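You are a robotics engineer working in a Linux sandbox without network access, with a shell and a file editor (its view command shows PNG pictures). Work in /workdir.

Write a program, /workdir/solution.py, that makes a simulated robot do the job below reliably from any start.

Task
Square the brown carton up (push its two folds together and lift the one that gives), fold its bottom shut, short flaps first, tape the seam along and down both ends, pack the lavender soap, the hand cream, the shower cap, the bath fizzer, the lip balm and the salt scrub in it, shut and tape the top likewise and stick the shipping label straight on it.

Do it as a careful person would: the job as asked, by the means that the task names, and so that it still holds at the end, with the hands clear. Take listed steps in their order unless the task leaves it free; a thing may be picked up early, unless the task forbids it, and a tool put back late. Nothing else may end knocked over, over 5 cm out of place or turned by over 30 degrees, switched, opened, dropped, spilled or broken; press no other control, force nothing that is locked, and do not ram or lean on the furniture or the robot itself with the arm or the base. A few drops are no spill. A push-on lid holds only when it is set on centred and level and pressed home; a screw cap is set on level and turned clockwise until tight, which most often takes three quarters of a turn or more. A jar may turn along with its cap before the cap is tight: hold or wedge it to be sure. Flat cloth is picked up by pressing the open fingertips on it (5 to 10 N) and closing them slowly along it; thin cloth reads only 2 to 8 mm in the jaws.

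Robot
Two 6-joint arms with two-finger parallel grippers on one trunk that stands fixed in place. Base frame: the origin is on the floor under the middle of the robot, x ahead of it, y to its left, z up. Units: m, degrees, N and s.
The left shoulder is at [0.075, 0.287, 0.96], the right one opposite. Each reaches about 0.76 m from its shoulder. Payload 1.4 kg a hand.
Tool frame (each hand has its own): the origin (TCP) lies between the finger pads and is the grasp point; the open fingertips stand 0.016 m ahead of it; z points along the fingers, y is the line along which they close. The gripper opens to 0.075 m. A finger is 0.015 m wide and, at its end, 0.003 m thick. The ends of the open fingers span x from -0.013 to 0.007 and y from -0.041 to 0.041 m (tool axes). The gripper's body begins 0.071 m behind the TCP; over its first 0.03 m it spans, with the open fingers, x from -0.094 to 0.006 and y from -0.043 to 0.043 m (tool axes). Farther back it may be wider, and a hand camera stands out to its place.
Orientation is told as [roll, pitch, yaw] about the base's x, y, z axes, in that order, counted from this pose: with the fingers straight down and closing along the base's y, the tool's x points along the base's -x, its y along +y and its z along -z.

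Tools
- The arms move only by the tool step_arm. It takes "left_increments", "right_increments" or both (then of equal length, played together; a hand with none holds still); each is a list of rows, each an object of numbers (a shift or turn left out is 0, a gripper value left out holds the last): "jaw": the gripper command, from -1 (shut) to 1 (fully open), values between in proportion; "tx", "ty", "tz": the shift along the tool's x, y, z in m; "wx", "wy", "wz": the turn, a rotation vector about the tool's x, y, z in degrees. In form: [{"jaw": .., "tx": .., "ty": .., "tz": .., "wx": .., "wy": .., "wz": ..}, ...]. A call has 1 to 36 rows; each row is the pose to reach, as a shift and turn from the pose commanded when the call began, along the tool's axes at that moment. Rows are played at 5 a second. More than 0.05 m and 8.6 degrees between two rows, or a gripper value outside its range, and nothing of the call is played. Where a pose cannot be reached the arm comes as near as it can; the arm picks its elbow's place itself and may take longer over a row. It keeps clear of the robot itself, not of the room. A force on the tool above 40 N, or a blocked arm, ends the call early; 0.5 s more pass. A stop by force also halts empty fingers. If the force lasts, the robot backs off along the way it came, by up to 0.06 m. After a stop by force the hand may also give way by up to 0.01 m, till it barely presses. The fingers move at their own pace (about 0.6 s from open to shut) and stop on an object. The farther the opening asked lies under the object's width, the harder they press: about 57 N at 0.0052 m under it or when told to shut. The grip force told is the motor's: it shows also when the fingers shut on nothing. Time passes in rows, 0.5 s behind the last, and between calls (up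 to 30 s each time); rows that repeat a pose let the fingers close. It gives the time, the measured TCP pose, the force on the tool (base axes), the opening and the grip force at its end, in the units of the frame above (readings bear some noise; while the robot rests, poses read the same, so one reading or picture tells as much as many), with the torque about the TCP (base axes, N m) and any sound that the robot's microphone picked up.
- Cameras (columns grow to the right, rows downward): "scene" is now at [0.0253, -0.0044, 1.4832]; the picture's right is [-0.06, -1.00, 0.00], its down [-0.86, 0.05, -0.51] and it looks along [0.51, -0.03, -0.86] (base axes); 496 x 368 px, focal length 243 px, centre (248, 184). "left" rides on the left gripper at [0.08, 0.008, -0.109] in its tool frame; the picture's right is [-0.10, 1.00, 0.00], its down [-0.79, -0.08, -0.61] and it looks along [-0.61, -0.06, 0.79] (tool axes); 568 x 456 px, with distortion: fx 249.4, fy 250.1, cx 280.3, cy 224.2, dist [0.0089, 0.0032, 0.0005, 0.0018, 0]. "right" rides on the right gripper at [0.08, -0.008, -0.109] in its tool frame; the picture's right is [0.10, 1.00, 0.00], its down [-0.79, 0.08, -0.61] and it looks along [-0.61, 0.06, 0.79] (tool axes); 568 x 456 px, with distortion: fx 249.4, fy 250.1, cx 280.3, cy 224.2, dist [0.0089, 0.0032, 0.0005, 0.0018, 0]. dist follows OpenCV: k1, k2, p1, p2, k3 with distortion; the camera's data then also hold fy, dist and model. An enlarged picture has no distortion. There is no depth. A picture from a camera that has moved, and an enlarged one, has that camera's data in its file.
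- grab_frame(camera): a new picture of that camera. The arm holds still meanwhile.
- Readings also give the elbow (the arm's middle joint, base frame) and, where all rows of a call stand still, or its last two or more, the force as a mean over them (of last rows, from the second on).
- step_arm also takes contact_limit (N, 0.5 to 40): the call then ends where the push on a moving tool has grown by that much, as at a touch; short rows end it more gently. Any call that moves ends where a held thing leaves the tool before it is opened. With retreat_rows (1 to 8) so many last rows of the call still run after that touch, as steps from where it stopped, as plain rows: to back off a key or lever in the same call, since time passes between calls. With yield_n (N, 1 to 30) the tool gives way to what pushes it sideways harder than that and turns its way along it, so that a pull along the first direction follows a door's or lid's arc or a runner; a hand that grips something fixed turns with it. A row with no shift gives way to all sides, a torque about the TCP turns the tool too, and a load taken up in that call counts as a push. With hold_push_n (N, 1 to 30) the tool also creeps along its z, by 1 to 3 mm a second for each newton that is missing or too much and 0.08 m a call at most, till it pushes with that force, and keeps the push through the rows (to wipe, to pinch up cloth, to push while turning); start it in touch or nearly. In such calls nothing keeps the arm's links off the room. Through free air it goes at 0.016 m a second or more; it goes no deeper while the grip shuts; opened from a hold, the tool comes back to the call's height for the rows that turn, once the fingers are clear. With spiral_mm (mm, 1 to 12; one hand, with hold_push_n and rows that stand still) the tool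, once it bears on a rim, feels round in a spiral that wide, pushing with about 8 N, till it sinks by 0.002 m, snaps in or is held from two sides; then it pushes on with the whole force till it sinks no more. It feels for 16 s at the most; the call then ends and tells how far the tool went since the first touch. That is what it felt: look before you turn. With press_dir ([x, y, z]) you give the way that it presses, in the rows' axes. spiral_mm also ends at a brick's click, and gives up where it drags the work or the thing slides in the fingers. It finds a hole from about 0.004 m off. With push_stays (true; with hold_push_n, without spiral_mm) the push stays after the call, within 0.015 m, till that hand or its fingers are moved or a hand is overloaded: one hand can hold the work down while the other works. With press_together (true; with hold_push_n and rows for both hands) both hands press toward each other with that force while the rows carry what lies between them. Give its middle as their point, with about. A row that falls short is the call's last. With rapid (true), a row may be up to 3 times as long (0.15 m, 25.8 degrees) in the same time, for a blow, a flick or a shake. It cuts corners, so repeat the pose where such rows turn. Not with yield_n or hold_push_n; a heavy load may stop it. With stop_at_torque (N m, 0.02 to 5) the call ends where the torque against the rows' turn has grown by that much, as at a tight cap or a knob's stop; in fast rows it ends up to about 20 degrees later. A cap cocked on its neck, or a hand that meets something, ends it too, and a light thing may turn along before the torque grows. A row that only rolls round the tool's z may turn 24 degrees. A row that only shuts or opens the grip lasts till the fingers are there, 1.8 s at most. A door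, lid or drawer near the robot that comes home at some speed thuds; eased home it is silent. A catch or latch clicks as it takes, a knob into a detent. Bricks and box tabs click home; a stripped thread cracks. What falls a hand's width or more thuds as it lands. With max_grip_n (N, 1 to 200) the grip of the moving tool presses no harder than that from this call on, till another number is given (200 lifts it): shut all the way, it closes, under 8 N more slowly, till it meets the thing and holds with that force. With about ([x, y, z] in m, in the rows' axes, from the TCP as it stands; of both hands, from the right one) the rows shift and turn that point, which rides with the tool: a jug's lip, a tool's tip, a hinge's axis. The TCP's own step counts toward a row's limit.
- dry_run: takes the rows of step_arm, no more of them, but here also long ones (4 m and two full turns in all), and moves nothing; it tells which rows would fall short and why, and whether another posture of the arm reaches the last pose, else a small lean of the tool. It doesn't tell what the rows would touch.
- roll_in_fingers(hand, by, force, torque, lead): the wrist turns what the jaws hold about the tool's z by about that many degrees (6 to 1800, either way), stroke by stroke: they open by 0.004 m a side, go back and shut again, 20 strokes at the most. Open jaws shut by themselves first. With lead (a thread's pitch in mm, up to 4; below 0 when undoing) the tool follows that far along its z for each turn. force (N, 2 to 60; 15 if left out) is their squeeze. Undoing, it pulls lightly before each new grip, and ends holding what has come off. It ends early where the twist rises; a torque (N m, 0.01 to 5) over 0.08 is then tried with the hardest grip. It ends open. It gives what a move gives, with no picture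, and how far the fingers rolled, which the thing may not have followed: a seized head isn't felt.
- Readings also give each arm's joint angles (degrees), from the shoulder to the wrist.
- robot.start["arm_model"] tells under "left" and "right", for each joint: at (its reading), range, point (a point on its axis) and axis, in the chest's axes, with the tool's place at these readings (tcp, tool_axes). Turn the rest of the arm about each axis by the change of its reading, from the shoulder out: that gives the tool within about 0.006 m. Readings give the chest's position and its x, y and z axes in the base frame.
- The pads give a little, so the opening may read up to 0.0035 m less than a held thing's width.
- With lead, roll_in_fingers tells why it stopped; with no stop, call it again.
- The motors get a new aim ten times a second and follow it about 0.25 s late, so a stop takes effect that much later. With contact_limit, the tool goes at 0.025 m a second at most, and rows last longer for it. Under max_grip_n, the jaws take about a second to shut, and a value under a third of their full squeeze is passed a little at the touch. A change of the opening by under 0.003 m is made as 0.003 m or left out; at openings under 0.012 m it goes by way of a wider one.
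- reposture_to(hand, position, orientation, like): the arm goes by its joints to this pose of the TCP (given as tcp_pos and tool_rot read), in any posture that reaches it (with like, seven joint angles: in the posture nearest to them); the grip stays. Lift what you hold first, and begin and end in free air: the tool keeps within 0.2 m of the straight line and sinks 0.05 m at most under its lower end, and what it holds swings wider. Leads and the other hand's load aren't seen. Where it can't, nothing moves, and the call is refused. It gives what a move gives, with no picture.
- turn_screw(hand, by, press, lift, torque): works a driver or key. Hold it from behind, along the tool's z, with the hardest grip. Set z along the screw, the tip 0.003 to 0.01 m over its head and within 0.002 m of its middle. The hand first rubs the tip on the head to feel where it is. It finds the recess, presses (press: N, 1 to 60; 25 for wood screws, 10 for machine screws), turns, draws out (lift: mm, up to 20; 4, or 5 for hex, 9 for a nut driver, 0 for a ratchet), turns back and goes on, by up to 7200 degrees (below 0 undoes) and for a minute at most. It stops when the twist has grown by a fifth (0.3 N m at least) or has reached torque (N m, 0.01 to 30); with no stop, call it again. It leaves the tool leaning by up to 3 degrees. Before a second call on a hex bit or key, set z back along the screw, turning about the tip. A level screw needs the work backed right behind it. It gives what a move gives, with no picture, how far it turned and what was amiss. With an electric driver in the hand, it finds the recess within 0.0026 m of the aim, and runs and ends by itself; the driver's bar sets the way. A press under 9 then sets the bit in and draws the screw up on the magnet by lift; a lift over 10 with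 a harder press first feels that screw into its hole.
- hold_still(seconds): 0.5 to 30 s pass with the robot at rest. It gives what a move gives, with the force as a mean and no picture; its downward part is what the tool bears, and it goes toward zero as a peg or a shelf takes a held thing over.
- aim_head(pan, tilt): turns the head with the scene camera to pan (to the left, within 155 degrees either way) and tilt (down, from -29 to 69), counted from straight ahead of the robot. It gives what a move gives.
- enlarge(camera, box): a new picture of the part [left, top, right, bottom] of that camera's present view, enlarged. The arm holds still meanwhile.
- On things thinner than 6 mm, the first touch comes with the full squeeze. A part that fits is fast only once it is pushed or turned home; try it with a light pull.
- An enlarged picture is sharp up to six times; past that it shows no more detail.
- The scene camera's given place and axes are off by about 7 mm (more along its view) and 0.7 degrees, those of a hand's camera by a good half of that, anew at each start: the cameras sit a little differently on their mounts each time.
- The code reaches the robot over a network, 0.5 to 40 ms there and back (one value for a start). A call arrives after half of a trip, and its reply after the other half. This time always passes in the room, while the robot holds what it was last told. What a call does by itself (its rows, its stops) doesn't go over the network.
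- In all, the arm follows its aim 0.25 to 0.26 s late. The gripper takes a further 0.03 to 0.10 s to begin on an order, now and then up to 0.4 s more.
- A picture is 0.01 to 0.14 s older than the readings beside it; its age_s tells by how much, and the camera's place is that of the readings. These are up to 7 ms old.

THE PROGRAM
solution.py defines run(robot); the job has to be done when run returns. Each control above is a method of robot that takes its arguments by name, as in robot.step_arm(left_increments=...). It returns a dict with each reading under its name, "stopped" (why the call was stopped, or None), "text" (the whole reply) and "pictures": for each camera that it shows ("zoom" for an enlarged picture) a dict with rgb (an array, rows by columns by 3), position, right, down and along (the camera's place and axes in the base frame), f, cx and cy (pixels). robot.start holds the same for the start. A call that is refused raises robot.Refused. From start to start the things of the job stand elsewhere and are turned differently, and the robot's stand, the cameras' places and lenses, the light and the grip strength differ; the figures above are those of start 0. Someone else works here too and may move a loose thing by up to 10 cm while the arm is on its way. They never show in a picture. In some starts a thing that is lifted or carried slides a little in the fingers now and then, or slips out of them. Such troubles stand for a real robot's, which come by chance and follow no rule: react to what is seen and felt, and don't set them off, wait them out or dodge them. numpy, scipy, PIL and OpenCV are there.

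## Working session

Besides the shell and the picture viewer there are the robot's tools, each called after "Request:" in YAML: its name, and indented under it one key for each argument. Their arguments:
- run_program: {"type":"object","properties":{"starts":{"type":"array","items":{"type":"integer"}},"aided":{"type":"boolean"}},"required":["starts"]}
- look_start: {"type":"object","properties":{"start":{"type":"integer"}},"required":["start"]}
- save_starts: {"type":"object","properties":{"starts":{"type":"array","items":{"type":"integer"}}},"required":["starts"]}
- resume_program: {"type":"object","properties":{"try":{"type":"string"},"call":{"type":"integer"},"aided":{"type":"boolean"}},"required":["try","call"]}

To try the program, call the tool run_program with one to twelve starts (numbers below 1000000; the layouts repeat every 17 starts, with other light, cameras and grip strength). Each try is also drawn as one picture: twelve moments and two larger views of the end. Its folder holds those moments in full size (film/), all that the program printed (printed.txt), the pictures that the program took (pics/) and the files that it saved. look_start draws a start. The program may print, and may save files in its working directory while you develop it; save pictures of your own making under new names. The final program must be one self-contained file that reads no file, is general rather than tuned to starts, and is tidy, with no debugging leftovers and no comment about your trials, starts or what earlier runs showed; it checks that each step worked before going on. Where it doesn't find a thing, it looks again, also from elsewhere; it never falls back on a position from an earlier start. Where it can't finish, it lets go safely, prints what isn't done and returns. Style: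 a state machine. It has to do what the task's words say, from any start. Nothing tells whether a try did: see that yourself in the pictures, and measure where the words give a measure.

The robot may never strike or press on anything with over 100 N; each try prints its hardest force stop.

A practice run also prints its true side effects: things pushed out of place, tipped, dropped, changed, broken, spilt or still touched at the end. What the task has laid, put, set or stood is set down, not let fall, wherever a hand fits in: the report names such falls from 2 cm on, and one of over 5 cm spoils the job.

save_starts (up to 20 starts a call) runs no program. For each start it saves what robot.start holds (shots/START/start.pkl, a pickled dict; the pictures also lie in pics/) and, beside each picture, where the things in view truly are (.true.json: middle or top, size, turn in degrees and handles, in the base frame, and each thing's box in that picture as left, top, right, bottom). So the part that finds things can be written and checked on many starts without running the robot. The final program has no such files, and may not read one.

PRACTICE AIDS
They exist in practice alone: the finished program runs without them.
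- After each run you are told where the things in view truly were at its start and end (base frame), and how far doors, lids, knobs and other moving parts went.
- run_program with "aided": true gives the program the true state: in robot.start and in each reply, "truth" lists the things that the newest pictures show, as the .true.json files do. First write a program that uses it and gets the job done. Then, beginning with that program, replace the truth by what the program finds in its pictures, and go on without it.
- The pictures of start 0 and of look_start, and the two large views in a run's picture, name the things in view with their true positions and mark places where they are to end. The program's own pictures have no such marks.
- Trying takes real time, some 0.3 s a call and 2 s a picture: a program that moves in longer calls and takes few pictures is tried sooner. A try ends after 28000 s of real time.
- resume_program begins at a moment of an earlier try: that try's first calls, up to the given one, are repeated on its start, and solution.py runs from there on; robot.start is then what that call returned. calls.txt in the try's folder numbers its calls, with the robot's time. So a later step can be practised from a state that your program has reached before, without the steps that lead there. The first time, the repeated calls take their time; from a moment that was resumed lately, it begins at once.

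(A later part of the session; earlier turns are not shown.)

```bash
cd /workdir/src; cat h_bench.py dev_rig.py
```

```text
# --------------------------------------------------- the things on the table

class Thing:
    """Something on the table: its shape, its measures x as last seen or as expected, and other guesses at the two.

    While it is lost, it is sought in a range (a middle and a reach, each of x, y and heading) with at least so many looks."""
    spread, sure, lost, looks = (), 0.7, True, 1

    def __init__(self, name, shapes, x, reach):
        self.name, self.shapes, self.shape, self.x, self.range, self.before = name, shapes, shapes[0], V(*x), (V(*x), reach), []

    @property
    def frame(self):
        return self.shape.frames(self.x[None])[0, 0]

    def blocks(self):
        return self.shape.blocks(self.x)

    def guesses(self):
        return [(self.shape, self.x)] + self.before

    def search(self, views, reach, others, tries):
        return self.shape.search(views, self.x, reach, self.spread, others, tries)

    def fall(self, point):
        """Notes that it has fallen from a point, and may lie on any side."""
        self.x, self.lost = np.r_[point[:2], self.x[2:]], True
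        self.range, self.before = (self.x.copy(), (0.2, 0.2, 180)), [(shape, self.x) for shape in self.shapes if shape is not self.shape]


class Gun(Thing):
    def blocks(self):
        return super().blocks() + [block(self.frame, (-0.165, -0.012, -GUN_HALF), (0.012, 0.045, GUN_HALF))]

    def search(self, views, reach, others, tries):
        """Where it may point any way, its roll is sought first."""
        if reach[2] < 180:
            return super().search(views, reach, others, tries)
        x = TAPE_ROLL.search(views, self.x, (*reach[:2], 0), (), others, 2 * tries)
        return self.shape.search(views, x, (0.013, 0.013, 180), (), others, tries)


class Carton(Thing):
    sure = 0.55

    def __init__(self):
        super().__init__('carton', CARTON, (0.4, 0.15, 0, 2, *[0] * 8), (0.18, 0.22, 38))
        self.taped = set()      # the ways in which it stands with tape on top

    way = property(lambda self: CARTON.index(self.shape))
    frame = property(lambda self: flat(*self.x[:3]))
    angle = property(lambda self: self.x[3])
    flaps = property(lambda self: self.x[4:8])
    rim = property(lambda self: RIM if self.way == UPRIGHT else WALL + FLAP)

    @property
    def spread(self):
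        if self.way == LYING:
            return (1, *[1] * 8) if self.angle < 8 else (6, *[3] * 8)
        if self.way in self.taped:
            return (2 * (self.way == STANDING), *[0] * 4, *[2 * (self.way == STANDING)] * 4)
        return {STANDING: (4, *[7] * 4, *[2] * 4), SIDEWAYS: (0, *[0] * 4, *[3] * 4), UPRIGHT: (0, *[7] * 4, *[0] * 4)}[self.way]

    def expect(self, way=None, frame=None, angle=None, flaps=None):
        """Notes what a step should have made of the carton; what it was till then stays a guess."""
        self.before, self.x = self.guesses(), self.x.copy()
        if way is not None:
            if way == UPRIGHT and self.way != UPRIGHT:
                self.x[3:] = SHUT_BELOW
            self.shape = CARTON[way]
        if frame is not None:
            self.x[:3] = spot_of(frame)
        if angle is not None:
            self.x[3] = angle
        for which, deg in (flaps or {}).items():
            self.x[4 + which] = deg

    def search(self, views, reach, others, tries):
        """The walls first; then each upper flap is tried at all angles. One whose way an arm hides stays as it is expected."""
        if self.way not in {STANDING, UPRIGHT} - self.taped:
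            return super().search(views, reach, others, tries)
        spread = V(*self.spread)
        for k in range(4):
            edge = np.linspace(-Y, Y, 7) * HALF[1 - k % 2] + FLAP * Z
            way = np.concatenate([at(flap_frame(self.frame, self.rim, k, deg), edge) for deg in (0, 45, 90)])
            spread[1 + k] *= max(view.shows(way).mean() for view in views) > 0.9
        x = self.shape.search(views, self.x, reach, spread, others, tries)
        for k in [4 + which for which in (RIGHT, LEFT, NEAR, FAR) if spread[1 + which]]:
            angles = np.r_[x[k], np.arange(-9, 96, 3), np.arange(-57, -9, 3) if k % 2 else []]
            rows = np.tile(x, (len(angles), 1))
            rows[:, k] = angles
            x = max(rows, key=lambda y: self.shape.rate(views, y, others)[0] - min(abs(y[k] - self.x[k]) / 3, 12))
        return self.shape.refine(views, x, np.r_[0.002, 0.002, 1, spread / 4], others, 0.002)

    def squared(self, wall):
        """Its frame once it has been pushed square while one long wall is held."""
        return self.frame @ pose(HALF[1] * (1 if wall == LEFT else -1) * V(cos(self.angle), sin(self.angle) - 1, 0))


class Good(Thing):
    """One of the things to pack. Each of its lies is its size along x, y, z and the number of ways in which it then fits a grip across y.

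    A slot is x, y, z in the carton, where it is held ahead of its middle by a tool with a pitch. It bears a squeeze (N)."""

    def __init__(self, name, paint, size, ways, squeeze, ahead, pitch, *slots):
        self.squeeze, self.ahead, self.pitch, self.slots = squeeze, ahead, pitch, V(*slots)
        self.handy = {pitch + more: (more / 35) ** 2 for more in range(-16, 33, 8)}     # pitches to take it with, and their costs
        self.awkward = {other: 0.9 - other / 200 for other in range(-36, pitch - 16, 6)}
        self.fallen, self.laid, (long, wide, high) = False, False, size
        self.lies = [(V(*size), ways), (V(long, high, wide), 2), (V(wide, high, long), 2)][:2 + (wide < long < 0.08)]
        solids = [Solid(-s / 2, s / 2, step=0.004) for s, _ in self.lies]
        if ways > 4:
            solids = [Solid(-V(*size) / 2, V(*size) / 2, True, 0.004, pose(R=spin(0, deg))) for deg in (0, 90)]
        shapes = [Shape([solid], long / 2 + 0.005, paint, partial(propped, TRAY_FLOOR + s[2] / 2)) for solid, (s, _) in zip(solids, self.lies)]
        super().__init__(name, shapes, (0.4, -0.3, 0, 0, 0, 0), (0.22, 0.22, 180))

    size = property(lambda self: self.lies[self.shapes.index(self.shape)][0])
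    ways = property(lambda self: self.lies[self.shapes.index(self.shape)][1])
    spread = property(lambda self: self.fallen * V(0.007, 9, 9 * (self.ways > 2 or self.lies[0][1] <= 4)))
    looks = property(lambda self: 1 + self.fallen)
    pitches = property(lambda self: self.handy if self.laid else self.handy | self.awkward)
    corners = property(lambda self: np.array([[x, y, z] for x in (-1, 1) for y in (-1, 1) for z in (-1, 1)]) * self.size / 2)

    def search(self, views, reach, others, tries):
        """It is taken to lie level, unless it has fallen and that does not fit."""
        reach = *reach[:2], min(reach[2], 180 / self.ways * (self.ways <= 4))
        level = self.shape.search(views, np.r_[self.x[:4], 0, 0], reach, self.spread[:1] / 2, others, tries)
        if not self.fallen or self.shape.rate(views, level, others)[1] > 0.75:
            return level
        return super().search(views, reach, others, tries)

    def fall(self, point):
        self.x[3:], self.fallen, self.laid = 0, True, False
        super().fall(point)

    def lay(self, x):
        """Notes that it is to lie level at x, where a handy grip has room."""
        self.x, self.fallen, self.laid = np.r_[x, -TRAY_FLOOR, 0, 0], False, True


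# The camera has room in the carton only while the fingers are in its far half; at the near end it stays outside, over the flap.
GOODS = [('lavender soap', (270, 0.17), (0.075, 0.048, 0.028), 2, 32, 0.022, 10, (-0.004, -0.028, 0)),
         ('hand cream', (345, 0.15), (0.1, 0.032, 0.03), 2, 21, 0.008, 18, (0.025, 0.034, 0)),
         ('shower cap', (220, 0.22), (0.06, 0.045, 0.026), 2, 21, -0.012, 38, (0.072, -0.028, 0)),
         ('bath fizzer', (18, 0.6), (0.042, 0.042, 0.036), 4, 32, 0, -5, (-0.075, -0.03, 0)),
         ('lip balm', (118, 0.12), (0.04, 0.04, 0.02), 24, 32, 0, 5, (0.008, -0.026, 0.028), (0.008, 0.03, 0.03)),
         ('salt scrub', (177, 0.2), (0.048, 0.048, 0.036), 24, 32, 0, -5, (-0.068, 0.028, 0))]


class Bench(Arms):
    """The arms and eyes with what these have found. The list of things leaves out what is held or packed."""

    def __init__(self, robot):
        super().__init__(robot)
        self.eyes, self.things, self.edge = Eyes(self), [], None
        self.heap = 0.036       # how high the things in the carton may reach
        self.carton, self.goods = Carton(), [Good(*good) for good in GOODS]
        self.gun = Gun('tape gun', [GUN, GUN_OVER], (0.45, 0.5, 0), (0.2, 0.25, 35))
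        self.feeder = Thing('label feeder', [FEEDER], (0.57, 0.3, 0), (0.2, 0.25, 35))
        self.tray = Thing('tray', [TRAY], (0.43, -0.3, 0), (0.18, 0.18, 90))
        self.leaflet = Thing('leaflet', [LEAFLET], (0.76, 0.05, 0), (0.18, 0.2, 20))

    def boxes(self, *but):
        return [b for thing in self.things if thing not in but for b in thing.blocks()]

    def inside_table(self, P):
        """How far points lie within the part of the table that is known to be there."""
        return np.min([P[..., 0] - self.edge[0], self.edge[1] - P[..., 1], P[..., 1] - self.edge[2]], 0)

    def survey(self):
        """Finds all that has not been found yet."""
        for thing in (self.gun, self.feeder, self.carton, self.tray, self.leaflet, *sorted(self.goods, key=lambda good: -good.size.prod())):
            if thing not in self.things:
                if thing in self.goods:
                    thing.range[0][:2] = self.tray.x[:2]
                self.find(thing)
        view, across = self.eyes.head(V(0.3, 0, TABLE), 1), np.linspace(-0.3, 0.4, 60)
        nearest, rightmost, _ = np.min([thing.shape.points(thing.x[None])[0][0].min(0) for thing in self.things], 0)
        xs = np.arange(0.15, max(nearest, 0.15) + 0.01, 0.002)
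        lines = np.stack(np.broadcast_arrays(xs[:, None], across, TABLE), -1)
        seen = view.match(lines, Y, 0.005).mean(1) > 0.5
        self.edge = V(xs[seen].max() if seen.any() else nearest, self.gun.x[1] + 0.075, rightmost)
        log('   edge', self.edge, nearest)  # dev

    def close_up(self, thing, margin=0.035):
        return self.eyes.head(thing.shape.middle(thing.x), thing.shape.size + margin)

    def fit(self, thing, views, reach, tries=1, earlier=()):
        """Sets a thing's measures by the best of its guesses; gives their agreement with the views, or None if too little shows."""
        others = [(t.shape, t.x) for t in self.things if t not in (thing, self.tray, self.leaflet) and not t.lost]
        kept, fits = thing.guesses()[0], [(*shape.rate(views, x, others), shape, x) for shape, x in earlier]
        for k, (thing.shape, thing.x) in enumerate(thing.guesses()):
            x = thing.search(views, reach, others, tries)
            evidence, mean, count = thing.shape.rate(views, x, others)
            fits.append((evidence * (0.93 if k else 1), mean, count, thing.shape, x))
        _, mean, count, *best = max(fits, key=lambda fit: fit[0])
        self.report(thing, fits, views)  # dev
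        if count < 0.1 * thing.shape.count + 10:
            thing.shape, thing.x = kept
            return None
        thing.shape, thing.x = best if mean > 0.6 * thing.sure else kept
        return mean

    def look(self, thing, hand=None, hidden=False):
        """Measures a thing anew, with the head or a hand's camera: near where it should be, and if need be farther off."""
        views = [self.eyes.hand(hand) if hand else self.close_up(thing)]
        guess, mean = (thing.shape, thing.x), self.fit(thing, views, (0.013, 0.013, 6))
        if mean is None and hidden:
            return
        if mean is None or mean < thing.sure:
            near, (thing.shape, thing.x) = (thing.shape, thing.x), guess
            views.append(self.close_up(thing, 0.12))
            if (self.fit(thing, views, (0.11, 0.11, 90 if thing in self.goods else 25), 4, [near]) or 0) < 0.6 * thing.sure:
                raise Trouble(f'the {thing.name} is not seen where it should be')
        thing.before = []

    def confirm(self, thing, hand=None, slack=0.008):
        """Looks whether a thing is still where the arm has gone for it; gives the little that it is off."""
        before = thing.frame
        self.look(thing, hand, hidden=hand is None)
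        if np.any(gap(before, thing.frame) > (slack, 700 * slack)):
            raise Trouble(f'the {thing.name} has moved')
        return thing.frame @ inv(before)

    def still_there(self, thing):
        """Like confirm, where the arms hide so much that the earlier measures are the better ones."""
        x = thing.x
        self.confirm(thing, slack=0.015)
        thing.x = x

    def find(self, thing):
        """Seeks a thing all over its range, first with the head, then with the hands' cameras from elsewhere."""
        (x, reach), views, guesses = thing.range, [], thing.guesses()
        middle, near = V(*x[:2], TABLE), 'left' if x[1] > -0.1 else 'right'
        for k, h in enumerate((None, near, near, OTHER[near])):
            if h:
                bearing = heading(middle - SHOULDER[h]) if k == 1 else -90 * SIDE[h]
                views.append(self.look_from(h, middle, V(cos(bearing), sin(bearing), -2)))
                self.travel(h, PARK[h], ON_TABLE)
            else:
                views.append(self.eyes.head(middle, reach[0] + thing.shape.size))
            (thing.shape, thing.x), *thing.before = [(shape, np.r_[x[:3], y[3:]]) for shape, y in guesses]
            self.fit(thing, views[::-1], reach, 8)
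            thing.before = []
            if (self.fit(thing, views[1:] + [self.close_up(thing)], (0.025, 0.025, 8), 3) or 0) > thing.sure - 0.1 - 0.05 * min(k, 2) and len(views) >= thing.looks:
                self.things += [thing] * (thing not in self.things)
                thing.lost = False
                return
        (thing.shape, thing.x), *thing.before = guesses
        raise Trouble(f'the {thing.name} is not to be found')

    def look_from(self, h, point, sight, distance=0.36):
        """A picture of a point from a hand's camera that looks at it, over the fingers, as nearly along the sight as it can."""
        spot = at(self.eyes.mount[h], distance * V(0, -sin(18), cos(18)))
        options = [[pose(point - R @ spot, R)] for R in POSTURES]
        cost = 2 - 2 * POSTURES @ unit(spot - self.eyes.mount[h][:3, 3]) @ unit(sight)
        best = choose(self, h, options, [ON_TABLE + self.carton.blocks()], other=self.body(OTHER[h]), cost=cost, hand=hand_balls(self.width(h)))
        self.travel(h, options[best][0], ON_TABLE)
        return self.eyes.hand(h)

    def take(self, h, thing, load, home):
        """Notes that a hand holds a thing, and with which pose of the tool it can be set down."""
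        self.things = [other for other in self.things if other is not thing]
        self.load[h], load.thing, load.width, load.home = load, thing, self.width(h), home

    def lose(self, h):
        thing, point = self.load[h].thing, at(self.tcp(h), self.load[h].middle)
        super().lose(h)
        if thing:
            thing.fall(point)
            self.things.append(thing)

    def in_carton(self, good):
        """Whether a good is seen in the carton, or has fallen at its opening and is nowhere to be seen round it."""
        return np.all(np.abs(at(inv(self.carton.frame), good.frame[:3, 3])[:2]) < HALF + 0.03 * good.lost)

    def stow(self, good, height):
        """Notes that a good is in the carton and may reach to a height over its floor."""
        self.things = [thing for thing in self.things if thing is not good]
        self.goods.remove(good)
        self.heap = np.clip(height, self.heap, 0.08)

    def put_back(self, h):
        """Sets down what a hand holds."""
        T, thing = self.load[h].home, self.load[h].thing
        self.travel(h, shifted(T, 0.06 * Z))
        self.follow({h: [shifted(T, up * Z) for up in (0.022, 0.008)]}, v=0.05)
        self.load[h], self.bias[h] = EMPTY, np.zeros(6)
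        self.move({h: T}, v=0.03, rest=1)
        self.things.append(thing)
        self.grip(h, self.width(h) + 0.025)
        self.move({h: shifted(T, 0.07 * Z)}, v=0.08)

    def let_go(self, h):
        """Frees a hand: it sets down what it holds, opens and backs off."""
        if self.load[h].mass and self.load[h].home is None:
            self.touch(h, -0.2 * Z, 6, 0.007)
            self.lose(h)
        self.relax(h)
        if self.load[h] is EMPTY and self.last[h + '_finger_force'] > 3 and self.width(h) > 0.0015:
            self.grip(h, self.width(h) + 0.015)
        for margin in (0.03, 0.005):
            P, r = self.body(h)
            if clearance(P[None], r, self.boxes())[0] < margin:
                self.back_off(h)
        if self.load[h].thing:
            self.put_back(h)

    def back_off(self, h):
        """Draws a hand back and up, the way that is most open."""
        T, hand = self.aim[h], np.r_[hand_balls(self.width(h)), self.load[h].balls]
        ways = [unit(up * Z - T[:3, 2] + 0.7 * side) for up in (0, 0.7, 2, 6) for side in (0 * X, -X, X, -Y, Y)]
        options = [[shifted(T, d * way) for d in (0.02, 0.06)] for way in ways]
        self.move({h: options[choose(self, h, options, [self.carton.blocks()], other=self.body(OTHER[h]), hand=hand)]}, v=0.06)

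    def park(self, h):
        self.travel(h, PARK[h])

    def review(self, thing):
        if not thing.lost:
            with suppress(Trouble):
                return self.look(thing)
            if thing in self.goods:
                thing.fall(thing.x)
        self.find(thing)

    def stand_back(self, *hands):
        for h in hands:
            self.travel(h, ASIDE[h])


import pickle, os, time, sys, glob
np.set_printoptions(precision=4, suppress=True, linewidth=170)
def log(*a):
    with open('log.txt', 'a') as f: print(*a, file=f)
def each(run, name):
    with open(f'/workdir/runs/{run}/{name}.pkl', 'rb') as f:
        while True:
            try: yield pickle.load(f)
            except EOFError: return
def cam_pose(pic): return pose(pic['position'], np.column_stack([pic['right'], pic['down'], pic['along']]))
def mm(p): return (np.asarray(p) * 1000).round().astype(int)
def true_carton(T, way):
    T = {t['name'][13:]: t for t in T if t['name'].startswith('brown carton')}
    def now(n, d=0): return T[n]['now'] if n in T else d
    th = now('left wall', now('right wall', 180 - now('back wall', 90))); c = T.get('')
    if way == SIDEWAYS: return None
    order = {STANDING: 'left front right back', UPRIGHT: 'right front left back', LYING: 'left back right front'}[way].split()
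    ends = ('top', 'bottom') if way == UPRIGHT else ('bottom', 'top')
    fl = [now(f'{n} {e} flap', np.nan) for e in ends for n in order]
    if way == LYING: return V(*c['centre'][:2], c['yaw'] + 90, th, *fl) if c else None
    if way == UPRIGHT and 'inside' in T: return V(*T['inside']['top'][:2], wrap(T['inside']['yaw'] - 30, 180) + 30, 90, *fl)
    if not c: return None
    R = turn(Z, c['yaw'] + 180 * (way == STANDING)); return V(*(V(*c['centre'][:2]) + (R @ V(-0.075 * cos(th), -0.075 * sin(th) - 0.00175, 0))[:2]), wrap(c['yaw'] + 180 * (way == STANDING)), th, *fl)
def truths(T):
    out = {}
    if 'red tape gun' in T: t = T['red tape gun']; out['tape gun'] = spot_of(flat(*t['centre'][:2], t['yaw']) @ pose(V(0.1393, -0.05, 0) + ROLL))
    if 'shipping label' in T: t = T['shipping label']; out['label feeder'] = V(*t['centre'][:2], t['yaw'] + 90)
    if 'gift tray' in T: t = T['gift tray']; out['tray'] = V(*t['centre'][:2], t['yaw'])
    if 'carton leaflet' in T: t = T['carton leaflet']; out['leaflet'] = spot_of(flat(*t['centre'][:2], t['yaw'] + 90) @ pose([-.0965, 0, 0]))
    for good in GOODS:
        if good[0] in T: t = T[good[0]]; out[good[0]] = V(*t['centre'][:2], t['yaw'])
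    return out
def brief(x): return ' '.join(f'{v:.0f}' for v in (*x[:2] * 1000, *x[2:8]))
class Dev(Bench):
    strict, snaps, stop_at = True, True, ()
    def __init__(self, robot):
        self.n = 0; self.fresh = []; super().__init__(robot)
    def call(self, name, **kw):
        r = super().call(name, **kw); self.n += 1
        if 'truth' in r and r['pictures']: self.fresh = r['truth']
        if name == 'step_arm':
            extra = [l for l in r['text'].split('\n') if not l.startswith(('t:', 'stops so far', 'left_', 'right_', 'chest', 'head', 'left joints', 'right joints'))]
            if extra: log('   call', self.n, '|', ' / '.join(extra).replace("the force on the tool changed by as much as was asked; the commanded pose now lies on the row's line, as far along as the tool got", 'CONTACT')[:300])
        return r
    def everything(self): return [self.carton, self.gun, self.feeder, self.tray, self.leaflet]
    def enter(self, job, state):
        log(f'== {state} call {self.n} t {self.last.get("t", 0):.0f} cpu {time.process_time():.0f}')
        d = {k: getattr(self, k) for k in ('bias', 'push', 'drag', 'sent', 'aim', 'n', 'edge', 'heap')}
        d.update(stamp=stamp(self.last), state=state, SHIFT=SHIFT, ZERO=ZERO, mount=self.eyes.mount, whole={k: v for k, v in self.eyes.whole.__dict__.items() if k not in ('nearest', 'tints')}, way=self.carton.way, taped=self.carton.taped,
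                 x={t.name: t.x for t in self.everything() + self.goods}, things=[t.name for t in self.things], lie={t.name: (t.shapes + [t.shape]).index(t.shape) for t in self.everything() + self.goods}, job={k: v for k, v in job.__dict__.items() if k != 'g'})
        with open('states.pkl', 'ab') as f: pickle.dump(d, f)
        if state in self.stop_at: raise SystemExit
    def restore(self, job, d):
        self.__dict__.update({k: d[k] for k in ('bias', 'push', 'drag', 'sent', 'aim', 'n', 'edge')}); SHIFT.update(d['SHIFT']); ZERO.update(d['ZERO'])
        self.eyes.mount = d['mount']; self.eyes.whole = View.__new__(View); self.eyes.whole.__dict__.update(d['whole']); self.carton.shape = CARTON[d['way']]; self.carton.taped = d.get('taped', set())
        self.goods = [t for t in self.goods if t.name in d['x']]
        for t in self.everything() + self.goods:
            t.x = np.r_[d['x'][t.name], np.zeros(len(t.x))][:len(t.x)]; t.lost = t.name not in d['things']
            if 'lie' in d: t.shape = (t.shapes + [BARE_FEEDER])[d['lie'][t.name]]
        self.things = [t for t in self.everything() + self.goods if t.name in d['things']]; job.__dict__.update(d['job']); job.failures = Counter(job.failures); job.slides = Counter(job.slides if isinstance(job.slides, dict) else {}); self.heap = d.get('heap', .036)
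        if 'lie' not in d:
            self.edge = np.r_[self.edge, -.4]
            self.gun.x = spot_of(flat(*self.gun.x) @ pose(ROLL)); job.failures = dict.fromkeys(job.STEPS, 0)
            job.gun_spot = self.gun.x if job.gun_home is not None else None
            job.gun_home = self.gun.x if job.gun_home is None else spot_of(job.gun_home @ pose(ROLL))
    def report(self, thing, fits, views):
        ev, mean, count, shape, x = max(fits, key=lambda f: f[0])
        true = true_carton(self.fresh, CARTON.index(shape)) if thing is self.carton else truths({t['name']: t for t in self.fresh}).get(thing.name)
        log(f'      [{self.n}] see {thing.name}: {brief(x)} r{mean:.2f} n{count}', *[f'({f[0]:.0f})' for f in fits if len(fits) > 1], '' if true is None else '| true ' + brief(true))
        with open('fits.pkl', 'ab') as f: pickle.dump((self.n, thing.name, CARTON.index(shape) if thing is self.carton else None, thing.x, x, true, [(v.T, v.f, v.c, v.arms, cv2.imencode('.png', v.rgb)[1]) for v in views]), f)
    def show(self, tag='', hands=HANDS, F=None):
        out = []
        for h in hands:
            T = self.tcp(h); R = np.eye(3) if F is None else F[:3, :3].T; p = at(T, self.load[h].point); p = p if F is None else at(inv(F), p)
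            out.append(f"{h[0]} {mm(p)} e{mm(-R @ self.error(h))} {gap(T, self.aim[h])[1]:.0f}d F{(R @ self.force(h)).round().astype(int)} w{self.width(h) * 1000:.0f}")
        log(f'[{self.n}] {tag}', ' | '.join(out))
    def snap(self, p, times=2.5):
        if not self.snaps: return
        u, v = self.eyes.whole.pixel(p); H, W = self.eyes.whole.rgb.shape[:2]; a, b = W / times / 2, H / times / 2
        u = np.clip(u, a, W - a); v = np.clip(v, b, H - b)
        self.call('enlarge', camera='scene', box=[int(u - a), int(v - b), int(u + a), int(v + b)])
        true = true_carton(self.fresh, self.carton.way); log(f'      [{self.n}] snap', '' if true is None else brief(true))
def check(h, Ts, blocks=(), width=0.0, other=None, tag=''):
    Q, room = ik(h, np.array(Ts))
    log('   check', tag, h, 'room', room.round(), 'apart', mm(clearance(*balls(h, Q, hand_balls(width)), [], other)) if other is not None else '')
def resumed(robot):
    """The saved state that fits robot.start, if this is a resumed try."""
    if robot.start['t'] < 1: return None
    found = [(np.abs(d['stamp'] - stamp(robot.start)).max(), k, run, d) for k, (run, n) in enumerate(RESUME) for d in each(run, 'states') if d['n'] == n]
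    off, _, run, d = min(found)
    log('resumed', run, d['n'], off, stamp(robot.start))
    return d
def stamp(r): return np.r_[r['left_tcp_pos'], r['right_tcp_pos']]
def run(robot):
    d = resumed(robot)
    if d: Eyes.__init__ = lambda self, g: setattr(self, 'g', g)
    g = Dev(robot); job = Job(g)
    if d: g.restore(job, d)
    try: trial(g, job)
    except SystemExit: pass
```

```bash
cd /workdir/src; cat j_flaps.py o_job.py lib.py
```

```text
# ------------------------------------------------------- folding the flaps

def off_flap(g, h, T):
    """The pose over a flap from which the open fingers can go round it to T."""
    ends = [shifted(about(T, tip_of(T), T[:3, 1], deg), 0.04 * unit(Z - T[2, 1] * T[:3, 1])) for deg in range(-30, 31, 5)]
    return ends[choose(g, h, [[blend(T, E, 0.5), E] for E in ends], width=0.035, other=g.body(OTHER[h]), cost=np.abs(np.linspace(-0.3, 0.3, 13)))]


def pinch(g, h, which, slide, keep_clear):
    """Takes hold of a long flap, in a way that still suits after a slide of the carton."""
    lean = g.carton.flaps[which] * (abs(g.carton.flaps[which]) > 15)
    F = flap_frame(g.carton.squared(which), g.carton.rim, which, lean)
    keys = [(x, slope, flip) for x in np.arange(-0.085, 0.04, 0.015) for slope in range(-50, 51, 5) for flip in (90, -90)]
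    holds = np.array([F @ tip([CARD / 2, x, FLAP - 0.025], spin(1, lean / 4) @ spin(0, slope) @ spin(2, flip) @ DOWN) for x, slope, flip in keys])
    (Q, room), opposite = ik(h, holds), g.carton.blocks()[4 + (which + 2) % 4]
    cost = 2 * lack(room, 12) + lack(clearance(*balls(h, Q, hand_balls(0.035)), [opposite]), 0.008)
    cost += [(x / 0.25) ** 2 + (slope / 120) ** 2 for x, slope, _ in keys]
    best = choose(g, h, (slide @ holds)[:, None], width=0.01, other=keep_clear, cost=cost)
    log('   pinch', keys[best])  # dev
    above = off_flap(g, h, holds[best])
    g.travel(h, above, width=0.035)
    moved = g.confirm(g.carton, slack=0.012)
    g.follow({h: [moved @ above, moved @ holds[best]]}, v=0.05)
    g.grip(h, 0)
    g.show('pinch', [h])  # dev
    if not 0.0015 < g.width(h) < 0.007:
        raise Trouble('the flap is not between the fingers')
    g.relax(h)
    g.push[h] = -3 * Z


def release(g, h):
    """Lets go of a pinched flap and draws the fingers off it."""
    g.relax(h)
    g.grip(h, 0.035)
    g.move({h: off_flap(g, h, g.aim[h])}, v=0.08)


def drag(g, h, slide):
    """Slides the carton by the flap that a hand pinches."""
    g.push[h] = np.zeros(3)
    g.carton.expect(frame=slide @ g.carton.frame)
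    g.follow({h: [blend(pose(), slide, s) @ g.aim[h] for s in (0.25, 0.5, 0.75, 1, 1)]}, v=0.05, w=20, most=5)
    g.relax(h)


def move_carton(g, goal):
    """Slides the open carton to the goal by its left flap, with the hand toward which that points."""
    h, slide = 'left' if g.carton.flaps[LEFT] <= 15 else 'right', goal @ inv(g.carton.frame)
    g.stand_back(OTHER[h])
    pinch(g, h, LEFT, slide, g.body(OTHER[h]))
    drag(g, h, slide)
    g.show('dragged', [h]); g.snap(goal[:3, 3], 2)  # dev
    release(g, h)


def splay(g, h, which):
    """Bends a long flap outward, so that the short flaps can pass it."""
    F = flap_frame(g.carton.squared(which), g.carton.rim, which, 0)
    pinch(g, h, which, about(pose(), F[:3, 3], F[:3, 1], 24), g.body(OTHER[h]))
    g.push[h] = np.zeros(3)
    for T in [about(g.aim[h], F[:3, 3], F[:3, 1], deg) for deg in (12, 24, 24, 6)]:
        g.follow({h: T}, hold=[OTHER[h]], most=8)
        g.show('splay', F=g.carton.frame); g.snap(F[:3, 3])  # dev
    release(g, h)


SHORT = {-22: 0, -12: 0, -3: 1, 5: 4, 13: 5, 22: 5, 32: 5, 45: 4, 60: 3, 75: 3, 90: 3, 105: 3, 119: 3, 131: 3}   # a short flap's angles and forces


def short_path(g, h, which, S, other=None):
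    """Tool poses and openings with which the fingertips bend a short flap well past square, and poses for the way back.

    While nothing else keeps the carton square, the tips start apart: they turn the skewed end wall square, but no farther,
    before the flap's corners can catch on the long flaps."""
    carton, steps = g.carton, V(*SHORT)
    rim, opposite = carton.rim, min(carton.flaps[(which + 2) % 4], 62)
    steps[0] -= max(0, 90 - carton.angle)
    widths = 0.032 * (steps < 50) * (carton.way == STANDING and opposite < 45)
    frames = [flap_frame(S, rim, which, a) for a in steps]
    points = [at(F, [0.005, np.interp(a, (65, 110), (-0.038, 0)), np.interp(a, (75, 105), (0.057, 0.054))]) for a, F in zip(steps, frames)]
    holder = [] if other else [block(S @ flat(0, 0, 90 * which, 0), (-0.11, -0.3, rim + 0.1), (0.02, -0.03, rim + 0.35))]
    scenes = [carton_blocks(S, rim, np.roll((max(a, -10) + (20 if a < 50 else 5), 0, opposite, 0), which)) + holder for a in steps]

    def off_face(k, R):
        y = R[:, :, 1] @ frames[max(k, 2)][:3, :3]
        return (widths[k] > 0) * ((y[:, 0] / 0.2) ** 2 + (np.maximum(np.abs(y[:, 2]) - 0.35, 0) / 0.1) ** 2)

    path = trace(g, h, points, scenes, other, widths, off_face)
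    for k in np.flatnonzero(widths):
        y, n = path[k][:3, 1], spin(2, -4) @ frames[max(k, 2)][:3, 0]
        path[k] = about(path[k], points[k], np.cross(n, y), np.degrees(np.arcsin(y @ n)))
    return path, widths, [shifted(T, (points[-1] - p) * (1, 1, 0)) for T, p in zip(path[11:5:-1], points[11:5:-1])]


def crease_short(g, which, goal, doubt):
    """One hand holds a long flap, and by it slides the carton to the goal; the other bends a short flap so far that it stays half shut."""
    carton, (h, holder, wall) = g.carton, ('left', 'right', RIGHT) if which == FAR else ('right', 'left', LEFT)
    slide, in_the_way = goal @ inv(carton.squared(wall)), carton.flaps[(wall + 2) % 4] + doubt > 2
    pinch(g, holder, wall, slide, swept(h, short_path(g, h, which, goal)[0][1::2], hand_balls(0.02)))
    if np.any(gap(goal, carton.squared(wall)) > (0.015, 5)):
        drag(g, holder, slide)
        g.push[holder] = -3 * Z
        g.look(carton)
    if in_the_way:
        splay(g, h, (wall + 2) % 4)
    S = carton.squared(wall)
    path, widths, back = short_path(g, h, which, S, g.body(holder))
    check(h, path[:8], width=widths[0], other=g.body(holder))  # dev
    g.travel(h, path[0], width=widths[0])
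    g.settle(h)
    carton.expect(frame=S, angle=90 if carton.way == UPRIGHT else 88, flaps={which: 67})
    for k, (deg, force) in list(enumerate(SHORT.items()))[1:]:
        if widths[k] < widths[k - 1]:
            g.grip(h, 0)
        inward = -flap_frame(S, carton.rim, which, deg)[:3, 0]
        g.drag[h] = force * inward
        g.follow({h: path[k]}, hold=[holder], most=6)
        if deg in (13, 45, 60, 75, 105, 131): g.show(deg, F=S)  # dev
        if deg in (32, 131): g.snap(at(S, Z * carton.rim))  # dev
        if inward @ g.error(h) > 0.021 or np.linalg.norm(g.error(h)) > 0.035:
            g.relax(*HANDS)
            g.move({h: path[k - 1::-1]}, v=0.08)
            raise Trouble('the flap is caught')
    g.relax(*HANDS)
    g.move({h: back}, v=0.1)
    g.stand_back(h)
    release(g, holder)


def bar(S, rim, up=0.0, lean=8, y=0.022):
    """The left tool with the slanting edge of its shut fingers lying along the seam."""
    R = S[:3, :3] @ spin(0, -lean) @ axes([cos(50), 0, -sin(50)], x=Z)
    return tip(at(S, [0.058, y, rim + up]), R)


NOTCH = V(-0.03, 0, -0.016)   # on the slanting edge of the shut fingers
SWING = {3: 9, 8: 18, 16: 18, 24: 15, 33: 11, 42: 8, 52: 6, 64: 5, 75: 5, 86: 5}   # a long flap's angles, and the force at each


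def edge_path(S, rim, which, x, start, azimuth, lean):
    """Tool poses that come down on a long flap's edge with the fingers' slanting edge and swing it shut."""
    R, path = spin(2, azimuth) @ spin(0, lean) @ axes([-cos(48), 0, -sin(48)], x=Z), []
    for a in (start, start / 2, *SWING):
        edge = at(flap_frame(S, rim, which, a), [CARD / 2, x if which == RIGHT else -x, FLAP + 0.001])
        path.append(pose(edge, flap_frame(S, rim, which, min(a + 15, max(-10, a - 80)))[:3, :3] @ R) @ pose(-NOTCH))
    return [shifted(path[0], 0.035 * Z), shifted(path[0], 0.008 * Z)] + path


def plan_edge(g, h, which, places, other, angles):
    S, rim, start = g.carton.frame, g.carton.rim, min(g.carton.flaps[which], 3)
    keys = [(x, az, lean) for x in places for az in range(-60, 61, 5) for lean in range(-30, 31, 10)]
    options = [edge_path(S, rim, which, x, start, az, lean) for x, az, lean in keys]
    cost = V(*[(az / 150) ** 2 + (lean / 80) ** 2 for _, az, lean in keys])
    return options[choose(g, h, [P[:4] + P[6:11] for P in options], [carton_blocks(S, rim, angles)], other=other, cost=cost)]


def crease_long(g, h, path, midway=lambda: None):
    """Bends a long flap flat and lets it come back. The force is steep, so that the light carton neither slides nor tips,
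    and small until the flap leans inward."""
    g.follow({h: path[1]}, v=0.06)
    g.settle(h)
    for T, (deg, force) in zip(path[2:], [(0, 3.5), (0, 5), *SWING.items()]):
        g.push[h] = -force * Z
        g.move({h: T}, v=0.05)
        if deg < 24: g.show(deg, [h], F=g.carton.frame)  # dev
        if np.linalg.norm(g.error(h)) > 0.03:
            lift_off(g, h)
            raise Trouble('the flap does not follow the fingers')
        if deg == 52:
            midway()
        if deg in (24, 52, 86): g.show(deg, F=g.carton.frame)  # dev
        if deg in (52, 86): g.snap(tip_of(T))  # dev
    g.push[h] = np.zeros(3)
    g.move({h: path[-2:7:-1] + [shifted(path[8], Z * up) for up in (0.01, 0.04)]}, v=0.06)


def face_arc(S, rim, which, x, start, reach=0.054):
    """The way of a fingertip that presses a creased long flap flat."""
    along = x if which == RIGHT else -x
    return np.array([at(flap_frame(S, rim, which, a), [0.006, along, reach]) for a in np.linspace(start - 16, 90, 7)])


def crease_first_long(g):
    """The left fingers hold both short flaps down till the right long flap is over them."""
    S, rim = g.carton.frame, g.carton.rim
    path = plan_edge(g, 'right', RIGHT, (0.05, 0.065, 0.08), swept('left', [bar(S, rim, up) for up in (-0.008, 0.01)], hand_balls(0)), [None] * 4)
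    g.travel('right', path[0], width=0)
    g.travel('left', bar(S, rim, 0.05, 10, 0.015), width=0)
    g.still_there(g.carton)
    g.follow({'left': [bar(S, rim, 0.03, 8, 0.018), bar(S, rim, 0.01), bar(S, rim, -0.008)]}, v=0.05)
    g.show('bar', F=S); g.snap(at(S, Z * rim))  # dev
    g.carton.expect(flaps={FAR: 80, NEAR: 80, RIGHT: 32})

    def leave():
        options = [[shifted(bar(S, rim, up, 8 + lean * up / 0.12, 0.022 + y * (up / 0.12) ** 2), -back * up * S[:3, 0]) for up in (0.01, 0.04, 0.08, 0.12)]
                   for lean in (10, 20, 30, 40) for y in (0.02, 0.04, 0.06) for back in (0, 0.25, 0.5)]
        g.move({'left': options[choose(g, 'left', options, [carton_blocks(S, rim, (None, 0, None, 52))], other=g.body('right'))]}, v=0.08)
        g.stand_back('left')

    crease_long(g, 'right', path, leave)


def crease_second_long(g):
    path = plan_edge(g, 'left', LEFT, (-0.04, 0, 0.04), g.body('right'), [None, None, None, g.carton.flaps[RIGHT]])
    g.travel('left', path[0], width=0)
    g.still_there(g.carton)
    g.carton.expect(flaps={LEFT: 42})
    crease_long(g, 'left', path)


def shut_long(g, keep_clear):
    """Presses both long flaps flat and leaves the right hand on them, with a finger on each."""
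    S, rim, start = g.carton.frame, g.carton.rim, np.clip(g.carton.flaps, 25, 60)
    turns = [S[:3, :3] @ spin(2, across) @ spin(1, lean) @ DOWN for across in range(30, 51, 5) for lean in range(-60, -29, 5)]
    widths, arc = [0.042 / abs(R[:, 1] @ S[:3, 1]) for R in turns], face_arc(S, rim, RIGHT, 0.08, start[RIGHT]) + 0.004 * Z
    options = [[tip(p + R[:, 1] * np.sign(R[:, 1] @ S[:3, 1]) * (width + 0.003) / 2, R) for p in arc] for R, width in zip(turns, widths)]
    best = choose(g, 'right', options, [[block(S, (-0.115, -0.08, 0), (0.115, 0.08, rim))]], 0.06, keep_clear,
                  V(*[R[2, 2] / 3 for R in turns]))
    scenes = [carton_blocks(S, rim, (None, a + 8, None, start[RIGHT])) for a in np.linspace(start[LEFT], 90, 7)]
    paths = {'right': options[best]}
    paths['left'] = trace(g, 'left', face_arc(S, rim, LEFT, -0.05, start[LEFT]), scenes, swept('right', options[best][-1:], hand_balls(widths[best])))
    for h, which, width, force in (('left', LEFT, 0, 9), ('right', RIGHT, widths[best], 19)):
        g.travel(h, paths[h][0], width=width)
        if h == 'left':
            g.still_there(g.carton)
        g.settle(h)
        g.move({h: paths[h][1:]}, v=0.05)
        g.push[h] = -force * Z
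        g.follow({h: paths[h][-1:] * 2})
        g.carton.x[4 + which] = 90
        g.show('shut', F=S); g.snap(at(S, Z * rim))  # dev
    g.relax('left')
    g.carton.x[4:8] = 90
    g.back_off('left')
    g.follow({'right': paths['right'][-1:] * 2})
    g.stand_back('left')
    g.look(g.carton)
    g.carton.x[4:8] = 90


# ----------------------------------------------------------------- the job

class Job:
    """A state machine. Each state does one step and checks it; the next one follows from what is seen and what has been done."""

    STEPS = {'calibrate': 'measuring the cameras and arms', 'survey': 'finding the things', 'lay_out': 'making room round the carton',
             'square': 'squaring the carton up', 'overbend': 'bending its walls square', 'stand': 'standing it on end',
             'ready_gun': 'laying the tape gun ready', 'near_flap': 'folding the first short flap', 'far_flap': 'folding the second short flap',
             'right_flap': 'folding the first long flap', 'left_flap': 'folding the second long flap', 'tape': 'taping the seam',
             'tip_over': 'tipping the carton over', 'set_upright': 'setting it upright',
             'bring_back': 'bringing the carton back within reach', 'make_room': 'making room beside the carton',
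             'pack': 'packing', 'peel': 'peeling the label off its feeder', 'label': 'laying the label on', 'rub': 'rubbing it down',
             'tidy': 'putting the tape gun back'}
    TRIES = 4

    def __init__(self, g):
        self.g, self.done, self.failures = g, set(), Counter()
        self.retry = 0          # how often the present step has failed
        self.gun_home, self.gun_spot, self.label_axes, self.slides = None, None, None, Counter()

    def state(self):
        g, carton, done = self.g, self.g.carton, self.done
        top = carton.way == UPRIGHT
        wanted = {'calibrate': 'calibrate' not in done, 'survey': 'survey' not in done}
        if carton.way == LYING:
            wanted |= {'lay_out': 'lay_out' not in done, 'square': carton.angle < 25, 'overbend': carton.angle < 68, 'stand': True}
        wanted |= {'ready_gun': UPRIGHT not in carton.taped and not gun_lies_at(g, self.gun_spot), 'tip_over': carton.way == STANDING and carton.taped,
                   'set_upright': carton.way == SIDEWAYS}
        if top and g.goods:
            wanted |= {'make_room': self.slides[g.goods[0].name] < 2 and hemmed_in(g, g.goods[0]), 'pack': True}
        if carton.way not in carton.taped:
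            wanted |= {name: (name, top) not in done for name in ('near_flap', 'far_flap')}
            wanted |= {'bring_back': self.slides[carton.way] < 2 and carton.flaps[LEFT] < 60 and out_of_reach(carton)}
            wanted |= {name: (name, top) not in done for name in ('right_flap', 'left_flap', 'tape')}
        wanted |= {'peel': 'peel' not in done, 'label': g.load['left'] is not EMPTY, 'rub': 'rub' not in done, 'tidy': 'tidy' not in done}
        return next((name for name, needed in wanted.items() if needed), None)

    def run(self):
        while state := self.state():
            self.g.enter(self, state)  # dev
            occasion = state, self.g.carton.way == UPRIGHT, len(self.g.goods)
            self.retry = self.failures[occasion]
            try:
                getattr(self, state)()
            except (Trouble, self.g.robot.Refused) as trouble:
                print(f'Trouble with {self.STEPS[state]}: {trouble}')
                log('TROUBLE', state, trouble); self.g.show()  # dev
                self.failures[occasion] += 1
                if self.g.strict: return  # dev
                self.recover()
                if self.failures[occasion] >= self.TRIES:
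                    print(f'Not done: {self.STEPS[state]}, and all that comes after it.')
                    return
        print('The job is done.')

    def attempt(self, step, subject):
        for _ in range(2):
            try:
                return step(subject)
            except (Trouble, self.g.robot.Refused) as trouble:
                print(f'Trouble while starting afresh: {trouble}')
                log('TROUBLE recover', step.__name__, trouble)  # dev

    def recover(self):
        """Lets go, takes the hands out of the way and looks at everything anew."""
        g = self.g
        for step, h in ((g.let_go, 'left'), (g.let_go, 'right'), (g.park, 'right'), (g.park, 'left')):
            self.attempt(step, h)
        for thing in sorted(g.things, key=lambda thing: thing.lost):
            self.attempt(g.review, thing)

    def see_carton(self):
        self.g.stand_back(*HANDS)
        self.g.look(self.g.carton)
        return self.g.carton

    def calibrate(self):
        self.g.eyes.calibrate()
        self.done.add('calibrate')

    def survey(self):
        self.g.survey()
        self.gun_home = self.g.gun.x
        self.done.add('survey')

    def lay_out(self):
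        g = self.g
        goal, cost = squaring_place(g)
        log('   lay out', g.carton.x[:3], best_shift(g), '->', goal, cost)  # dev
        if self.slides[LYING] == 3 or best_shift(g)[1] < squaring_cost(g, goal[None])[0] + 0.25 * (1 + self.slides[LYING]):
            self.done.add('lay_out')
            return
        self.slides[LYING] += 1
        slide_flat(g, flat(*goal[:3]))
        g.look(g.carton)

    def square(self):
        g = self.g
        push_folds(g, best_shift(g)[0], min(1.4, 1 + 0.2 * self.retry))
        g.look(g.carton)
        if g.carton.angle < 25:
            raise Trouble('the carton has not opened')

    def overbend(self):
        overbend(self.g)
        if self.see_carton().angle < 68:
            raise Trouble('the carton has sprung back too far')

    def stand(self):
        stand_up(self.g, 'right', STANDING, closing_place(self.g, WALL + FLAP) @ pose(HALF[1] * cos(self.g.carton.angle) * X))
        if self.see_carton().way != STANDING:
            raise Trouble('the carton does not stand')

    def ready_gun(self):
        self.gun_spot = gun_place(self.g, self.gun_home)
        move_gun(self.g, self.gun_spot)

    def folded(self, state, which, least):
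        carton = self.see_carton()
        if carton.flaps[which] < least:
            raise Trouble('the flap has sprung back')
        self.done.add((state, carton.way == UPRIGHT))

    def near_flap(self):
        crease_short(self.g, NEAR, closing_place(self.g, self.g.carton.rim), 3 * self.retry)
        self.folded('near_flap', NEAR, 45)

    def far_flap(self):
        crease_short(self.g, FAR, closing_place(self.g, self.g.carton.rim), 3 * self.retry)
        self.folded('far_flap', FAR, 55)

    def bring_back(self):
        self.slides[self.g.carton.way] += 1
        move_carton(self.g, closing_place(self.g, self.g.carton.rim))
        self.see_carton()

    def right_flap(self):
        if self.g.carton.flaps[RIGHT] < 15:
            crease_first_long(self.g)
        self.folded('right_flap', RIGHT, 15)

    def left_flap(self):
        if self.g.carton.flaps[LEFT] < 15:
            crease_second_long(self.g)
        self.folded('left_flap', LEFT, 15)

    def tape(self):
        g, carton, hand = self.g, self.g.carton, np.r_[hand_balls(0.02), gun_load(TO_TAPE).balls]
        shut_long(g, swept('left', [gun_pose(carton.frame, x, carton.rim + z, 0) for x, z in ((-0.145, -LEG), (-0.125, 0.02), (-0.075, 0.015))], hand))
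        whole = tape(g, LEG + 0.01 * self.retry)
        lift_off(g, 'right')
        g.stand_back('right')
        g.put_back('left')
        carton.taped.add(carton.way)
        self.see_carton()
        if not (whole or self.retry >= 2) or not tape_holds(g):
            carton.taped.remove(carton.way)
            raise Trouble('the tape does not hold the seam shut')

    def tip_over(self):
        g = self.g
        goal = tipping_place(g)
        if g.carton.x[2] > 30 and min(clasps(g, h, g.carton.frame, goal, 0, 4)[1] for h in HANDS) < 0.3:
            turn_right(g, g.carton.x[2] - 22)
            self.see_carton()
        for tilt in (0, 0, 90):
            if tilt or np.any(gap(g.carton.frame, goal) > (0.02, 6)):
                carry(g, goal, tilt)
                self.see_carton()
        if g.carton.way == STANDING:
            raise Trouble('the carton has not tipped over')

    def set_upright(self):
        stand_up(self.g, 'left', UPRIGHT, packing_place(self.g))
        if self.see_carton().way != UPRIGHT:
            raise Trouble('the carton does not stand')

    def make_room(self):
        self.slides[self.g.goods[0].name] += 1
        move_carton(self.g, packing_place(self.g))
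        self.see_carton()

    def pack(self):
        g, good = self.g, self.g.goods[0]
        if g.in_carton(good):
            print(f'The {good.name} has fallen into the carton{", as far as can be told" * good.lost}.')
            g.stow(good, good.size.max())
        elif good.lost:
            g.find(good)
        else:
            pack(g, good)
        if not g.goods:
            self.see_carton()

    def peel(self):
        g = self.g
        if g.load['left'] is EMPTY:
            self.label_axes = label_grip(g)
            peel_label(g, self.label_axes)
        g.travel('left', laying_way(g, self.label_axes)[0])
        if find_label(g, g.feeder.frame @ ON_FEEDER, (0.013, 0.013, 6)) is not None:
            g.load['left'], g.feeder.shape = EMPTY, FEEDER
            raise Trouble('the label is still on its feeder')
        self.done.add('peel')

    def label(self):
        lay_label(self.g, self.label_axes)

    def see_label(self):
        L = find_label(self.g, self.see_carton().frame @ ON_CARTON, (0.04, 0.04, 20))
        if L is None:
            raise Trouble('the label is not seen on the carton')
        return L

    def rub(self):
        rub_label(self.g, self.see_label())
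        askew = gap(self.see_label(), self.g.carton.frame)[1]
        if askew > 5:
            print(f'Not done: the label is {askew:.0f} degrees askew.')
        self.done.add('rub')

    def tidy(self):
        move_gun(self.g, self.gun_home)
        for h in HANDS:
            self.g.park(h)
        self.done.add('tidy')
import glob, json
for f in sorted(glob.glob('/workdir/src/[a-z]_*.py')) + ['/workdir/src/dev_rig.py']: exec(open(f).read())
exec(open('/workdir/dev/tools.py').read().split('\n', 1)[1])
log = print
def as_view(d):
    v = View.__new__(View); v.__dict__.update(d); v.nearest = None; v.tints = {}; return v
def cal(run):
    views, shots, mount = pickle.load(open(f'/workdir/runs/{run}/cal.pkl', 'rb')); return [as_view(v) for v in views], shots, mount
def sheet(ims, cols, scale=1, f='/workdir/pics/m.png'):
    H, W = max(i.shape[0] for i in ims), max(i.shape[1] for i in ims); out = np.zeros((H * -(-len(ims) // cols), W * cols, 3), np.uint8)
    for k, i in enumerate(ims): out[k // cols * H:, k % cols * W:][:i.shape[0], :i.shape[1]] = i
    save(f, cv2.resize(out, None, fx=scale, fy=scale, interpolation=cv2.INTER_AREA))
class FakeG:
    def correct(self, h, shift, zero): SHIFT[h] += shift; ZERO[h] += zero
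def recal(run):
    for h in HANDS: SHIFT[h] *= 0; ZERO[h] *= 0
    views, shots, mount = cal(run); e = Eyes.__new__(Eyes); e.g = FakeG(); e.mount = mount; e.whole = as_view(views[0].__dict__); e.solve(views, shots)
    for v, T in zip(views, [e.whole.T] * 4 + [fk(h, q + ZERO[h]) @ e.mount[h] for h, q in shots]): v.T, v.eye = T, T[:3, 3]
    e.views = views; return e
def six(D): return f'{(D[:3,3]*1000).round(1)} {np.degrees(rotvec(D[:3,:3])).round(2)}'
def gauge(views,T):
    tr=truths(T); items=[]; names=[n for n in ('gun','carton','tray','feeder') if n in tr]
    for v in views:
        for n in names:
            shape,y=tr[n]; k=shape.visible(v,y,[tr[m] for m in names if m!=n]); k[::2]=False
            if k.sum()>20: items.append((v,*[a[0] for a in shape.points(y[None],k)]))
    rng=np.random.default_rng(0); g=np.zeros(6); w=V(*[.006]*3,*[.012]*3); C=pose([.45,.1,.75])
    for blur in np.geomspace(.01,.001,14):
        rows=g+w*rng.normal(size=(250,6)); G=np.array([C@nudge(r)@inv(C) for r in rows]); RT=G[:,:3,:3].transpose(0,2,1)
        tot=sum(v.match(p@RT+G[:,None,:3,3],d@RT,blur).sum(1) for v,p,d in items); b=rows[np.argsort(-tot)[:20]]; g,w=b.mean(0),.7*b.std(0)+.4*w
    return C@nudge(g)@inv(C),six(nudge(g)),(tot.max()/sum(len(p) for _,p,_ in items)).round(2)

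def survey(run):
    views, truth, head, mount, zero = pickle.load(open(f'/workdir/runs/{run}/survey.pkl', 'rb')); return [as_view(v) for v in views], truth
def overlay(view, *pairs, scale=2, crop=False):
    im = cv2.resize(view.rgb, None, fx=scale, fy=scale, interpolation=cv2.INTER_CUBIC); allp = []
    for shape, x in pairs:
        seen = shape.visible(view, V(*x)); P, D = shape.points(V(*x)[None], seen)
        if not seen.any(): continue
        for p, m in zip((view.pixel(P[0]) + .5) * scale - .5, view.match(P, D, 0)[0]):
            cv2.circle(im, tuple((p * 8).round().astype(int)), 9, (0, 255, 0) if m > .3 else (255, 0, 255), -1, cv2.LINE_AA, 3); allp.append(p)
    if crop and allp:
        lo, hi = np.maximum(np.min(allp, 0) - 25, 0).astype(int), (np.max(allp, 0) + 25).astype(int); im = im[lo[1]:hi[1], lo[0]:hi[0]]
    return np.ascontiguousarray(im)
def survey2(run):
    vs, T, hs, G, c = pickle.load(open(f'/workdir/runs/{run}/survey2.pkl', 'rb')); return [as_view(v) for v in vs], T, [as_view(v) for v in hs], G
def best_views(views, shape, x, n):
    return sorted(views, key=lambda v: -shape.visible(v, x).sum() / np.linalg.norm(v.eye - V(*x[:2], TABLE)))[:n]
HEAD11 = nudge(np.r_[V(10.7, -9, 15.7) / 1000, np.radians([-.73, .52, -.14])])
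def old_views(run):
    tr = [(n, T) for n, k, T in each(run, 'truth') if k == 'enlarge']; fs = sorted(glob.glob(f'/workdir/runs/{run}/pics/*zoom.png'))[-len(tr):]
    st = {d['n']: d for d in each(run, 'states')} if os.path.exists(f'/workdir/runs/{run}/states.pkl') else {}
    for (n, T), f in zip(tr, fs):
        pic = load(f); arms = np.zeros((0, 3)), np.zeros(0)
        if n - 1 in st: arms = [np.concatenate(p) for p in zip(*[swept(h, [shifted(st[n - 1]['aim'][h], V(.01, -.002, .004))], hand_balls(.03)) for h in HANDS])]
        yield n, View(pic, given_pose(pic) @ HEAD11, arms), T
def fits(run):
    for n, name, way, x0, x, true, vs in each(run, 'fits'):
        yield n, name, way, x0, x, true, [as_view(dict(T=T, eye=T[:3, 3], f=f, c=c, arms=arms, rgb=cv2.imdecode(png, 1))) for T, f, c, arms, png in vs]
```

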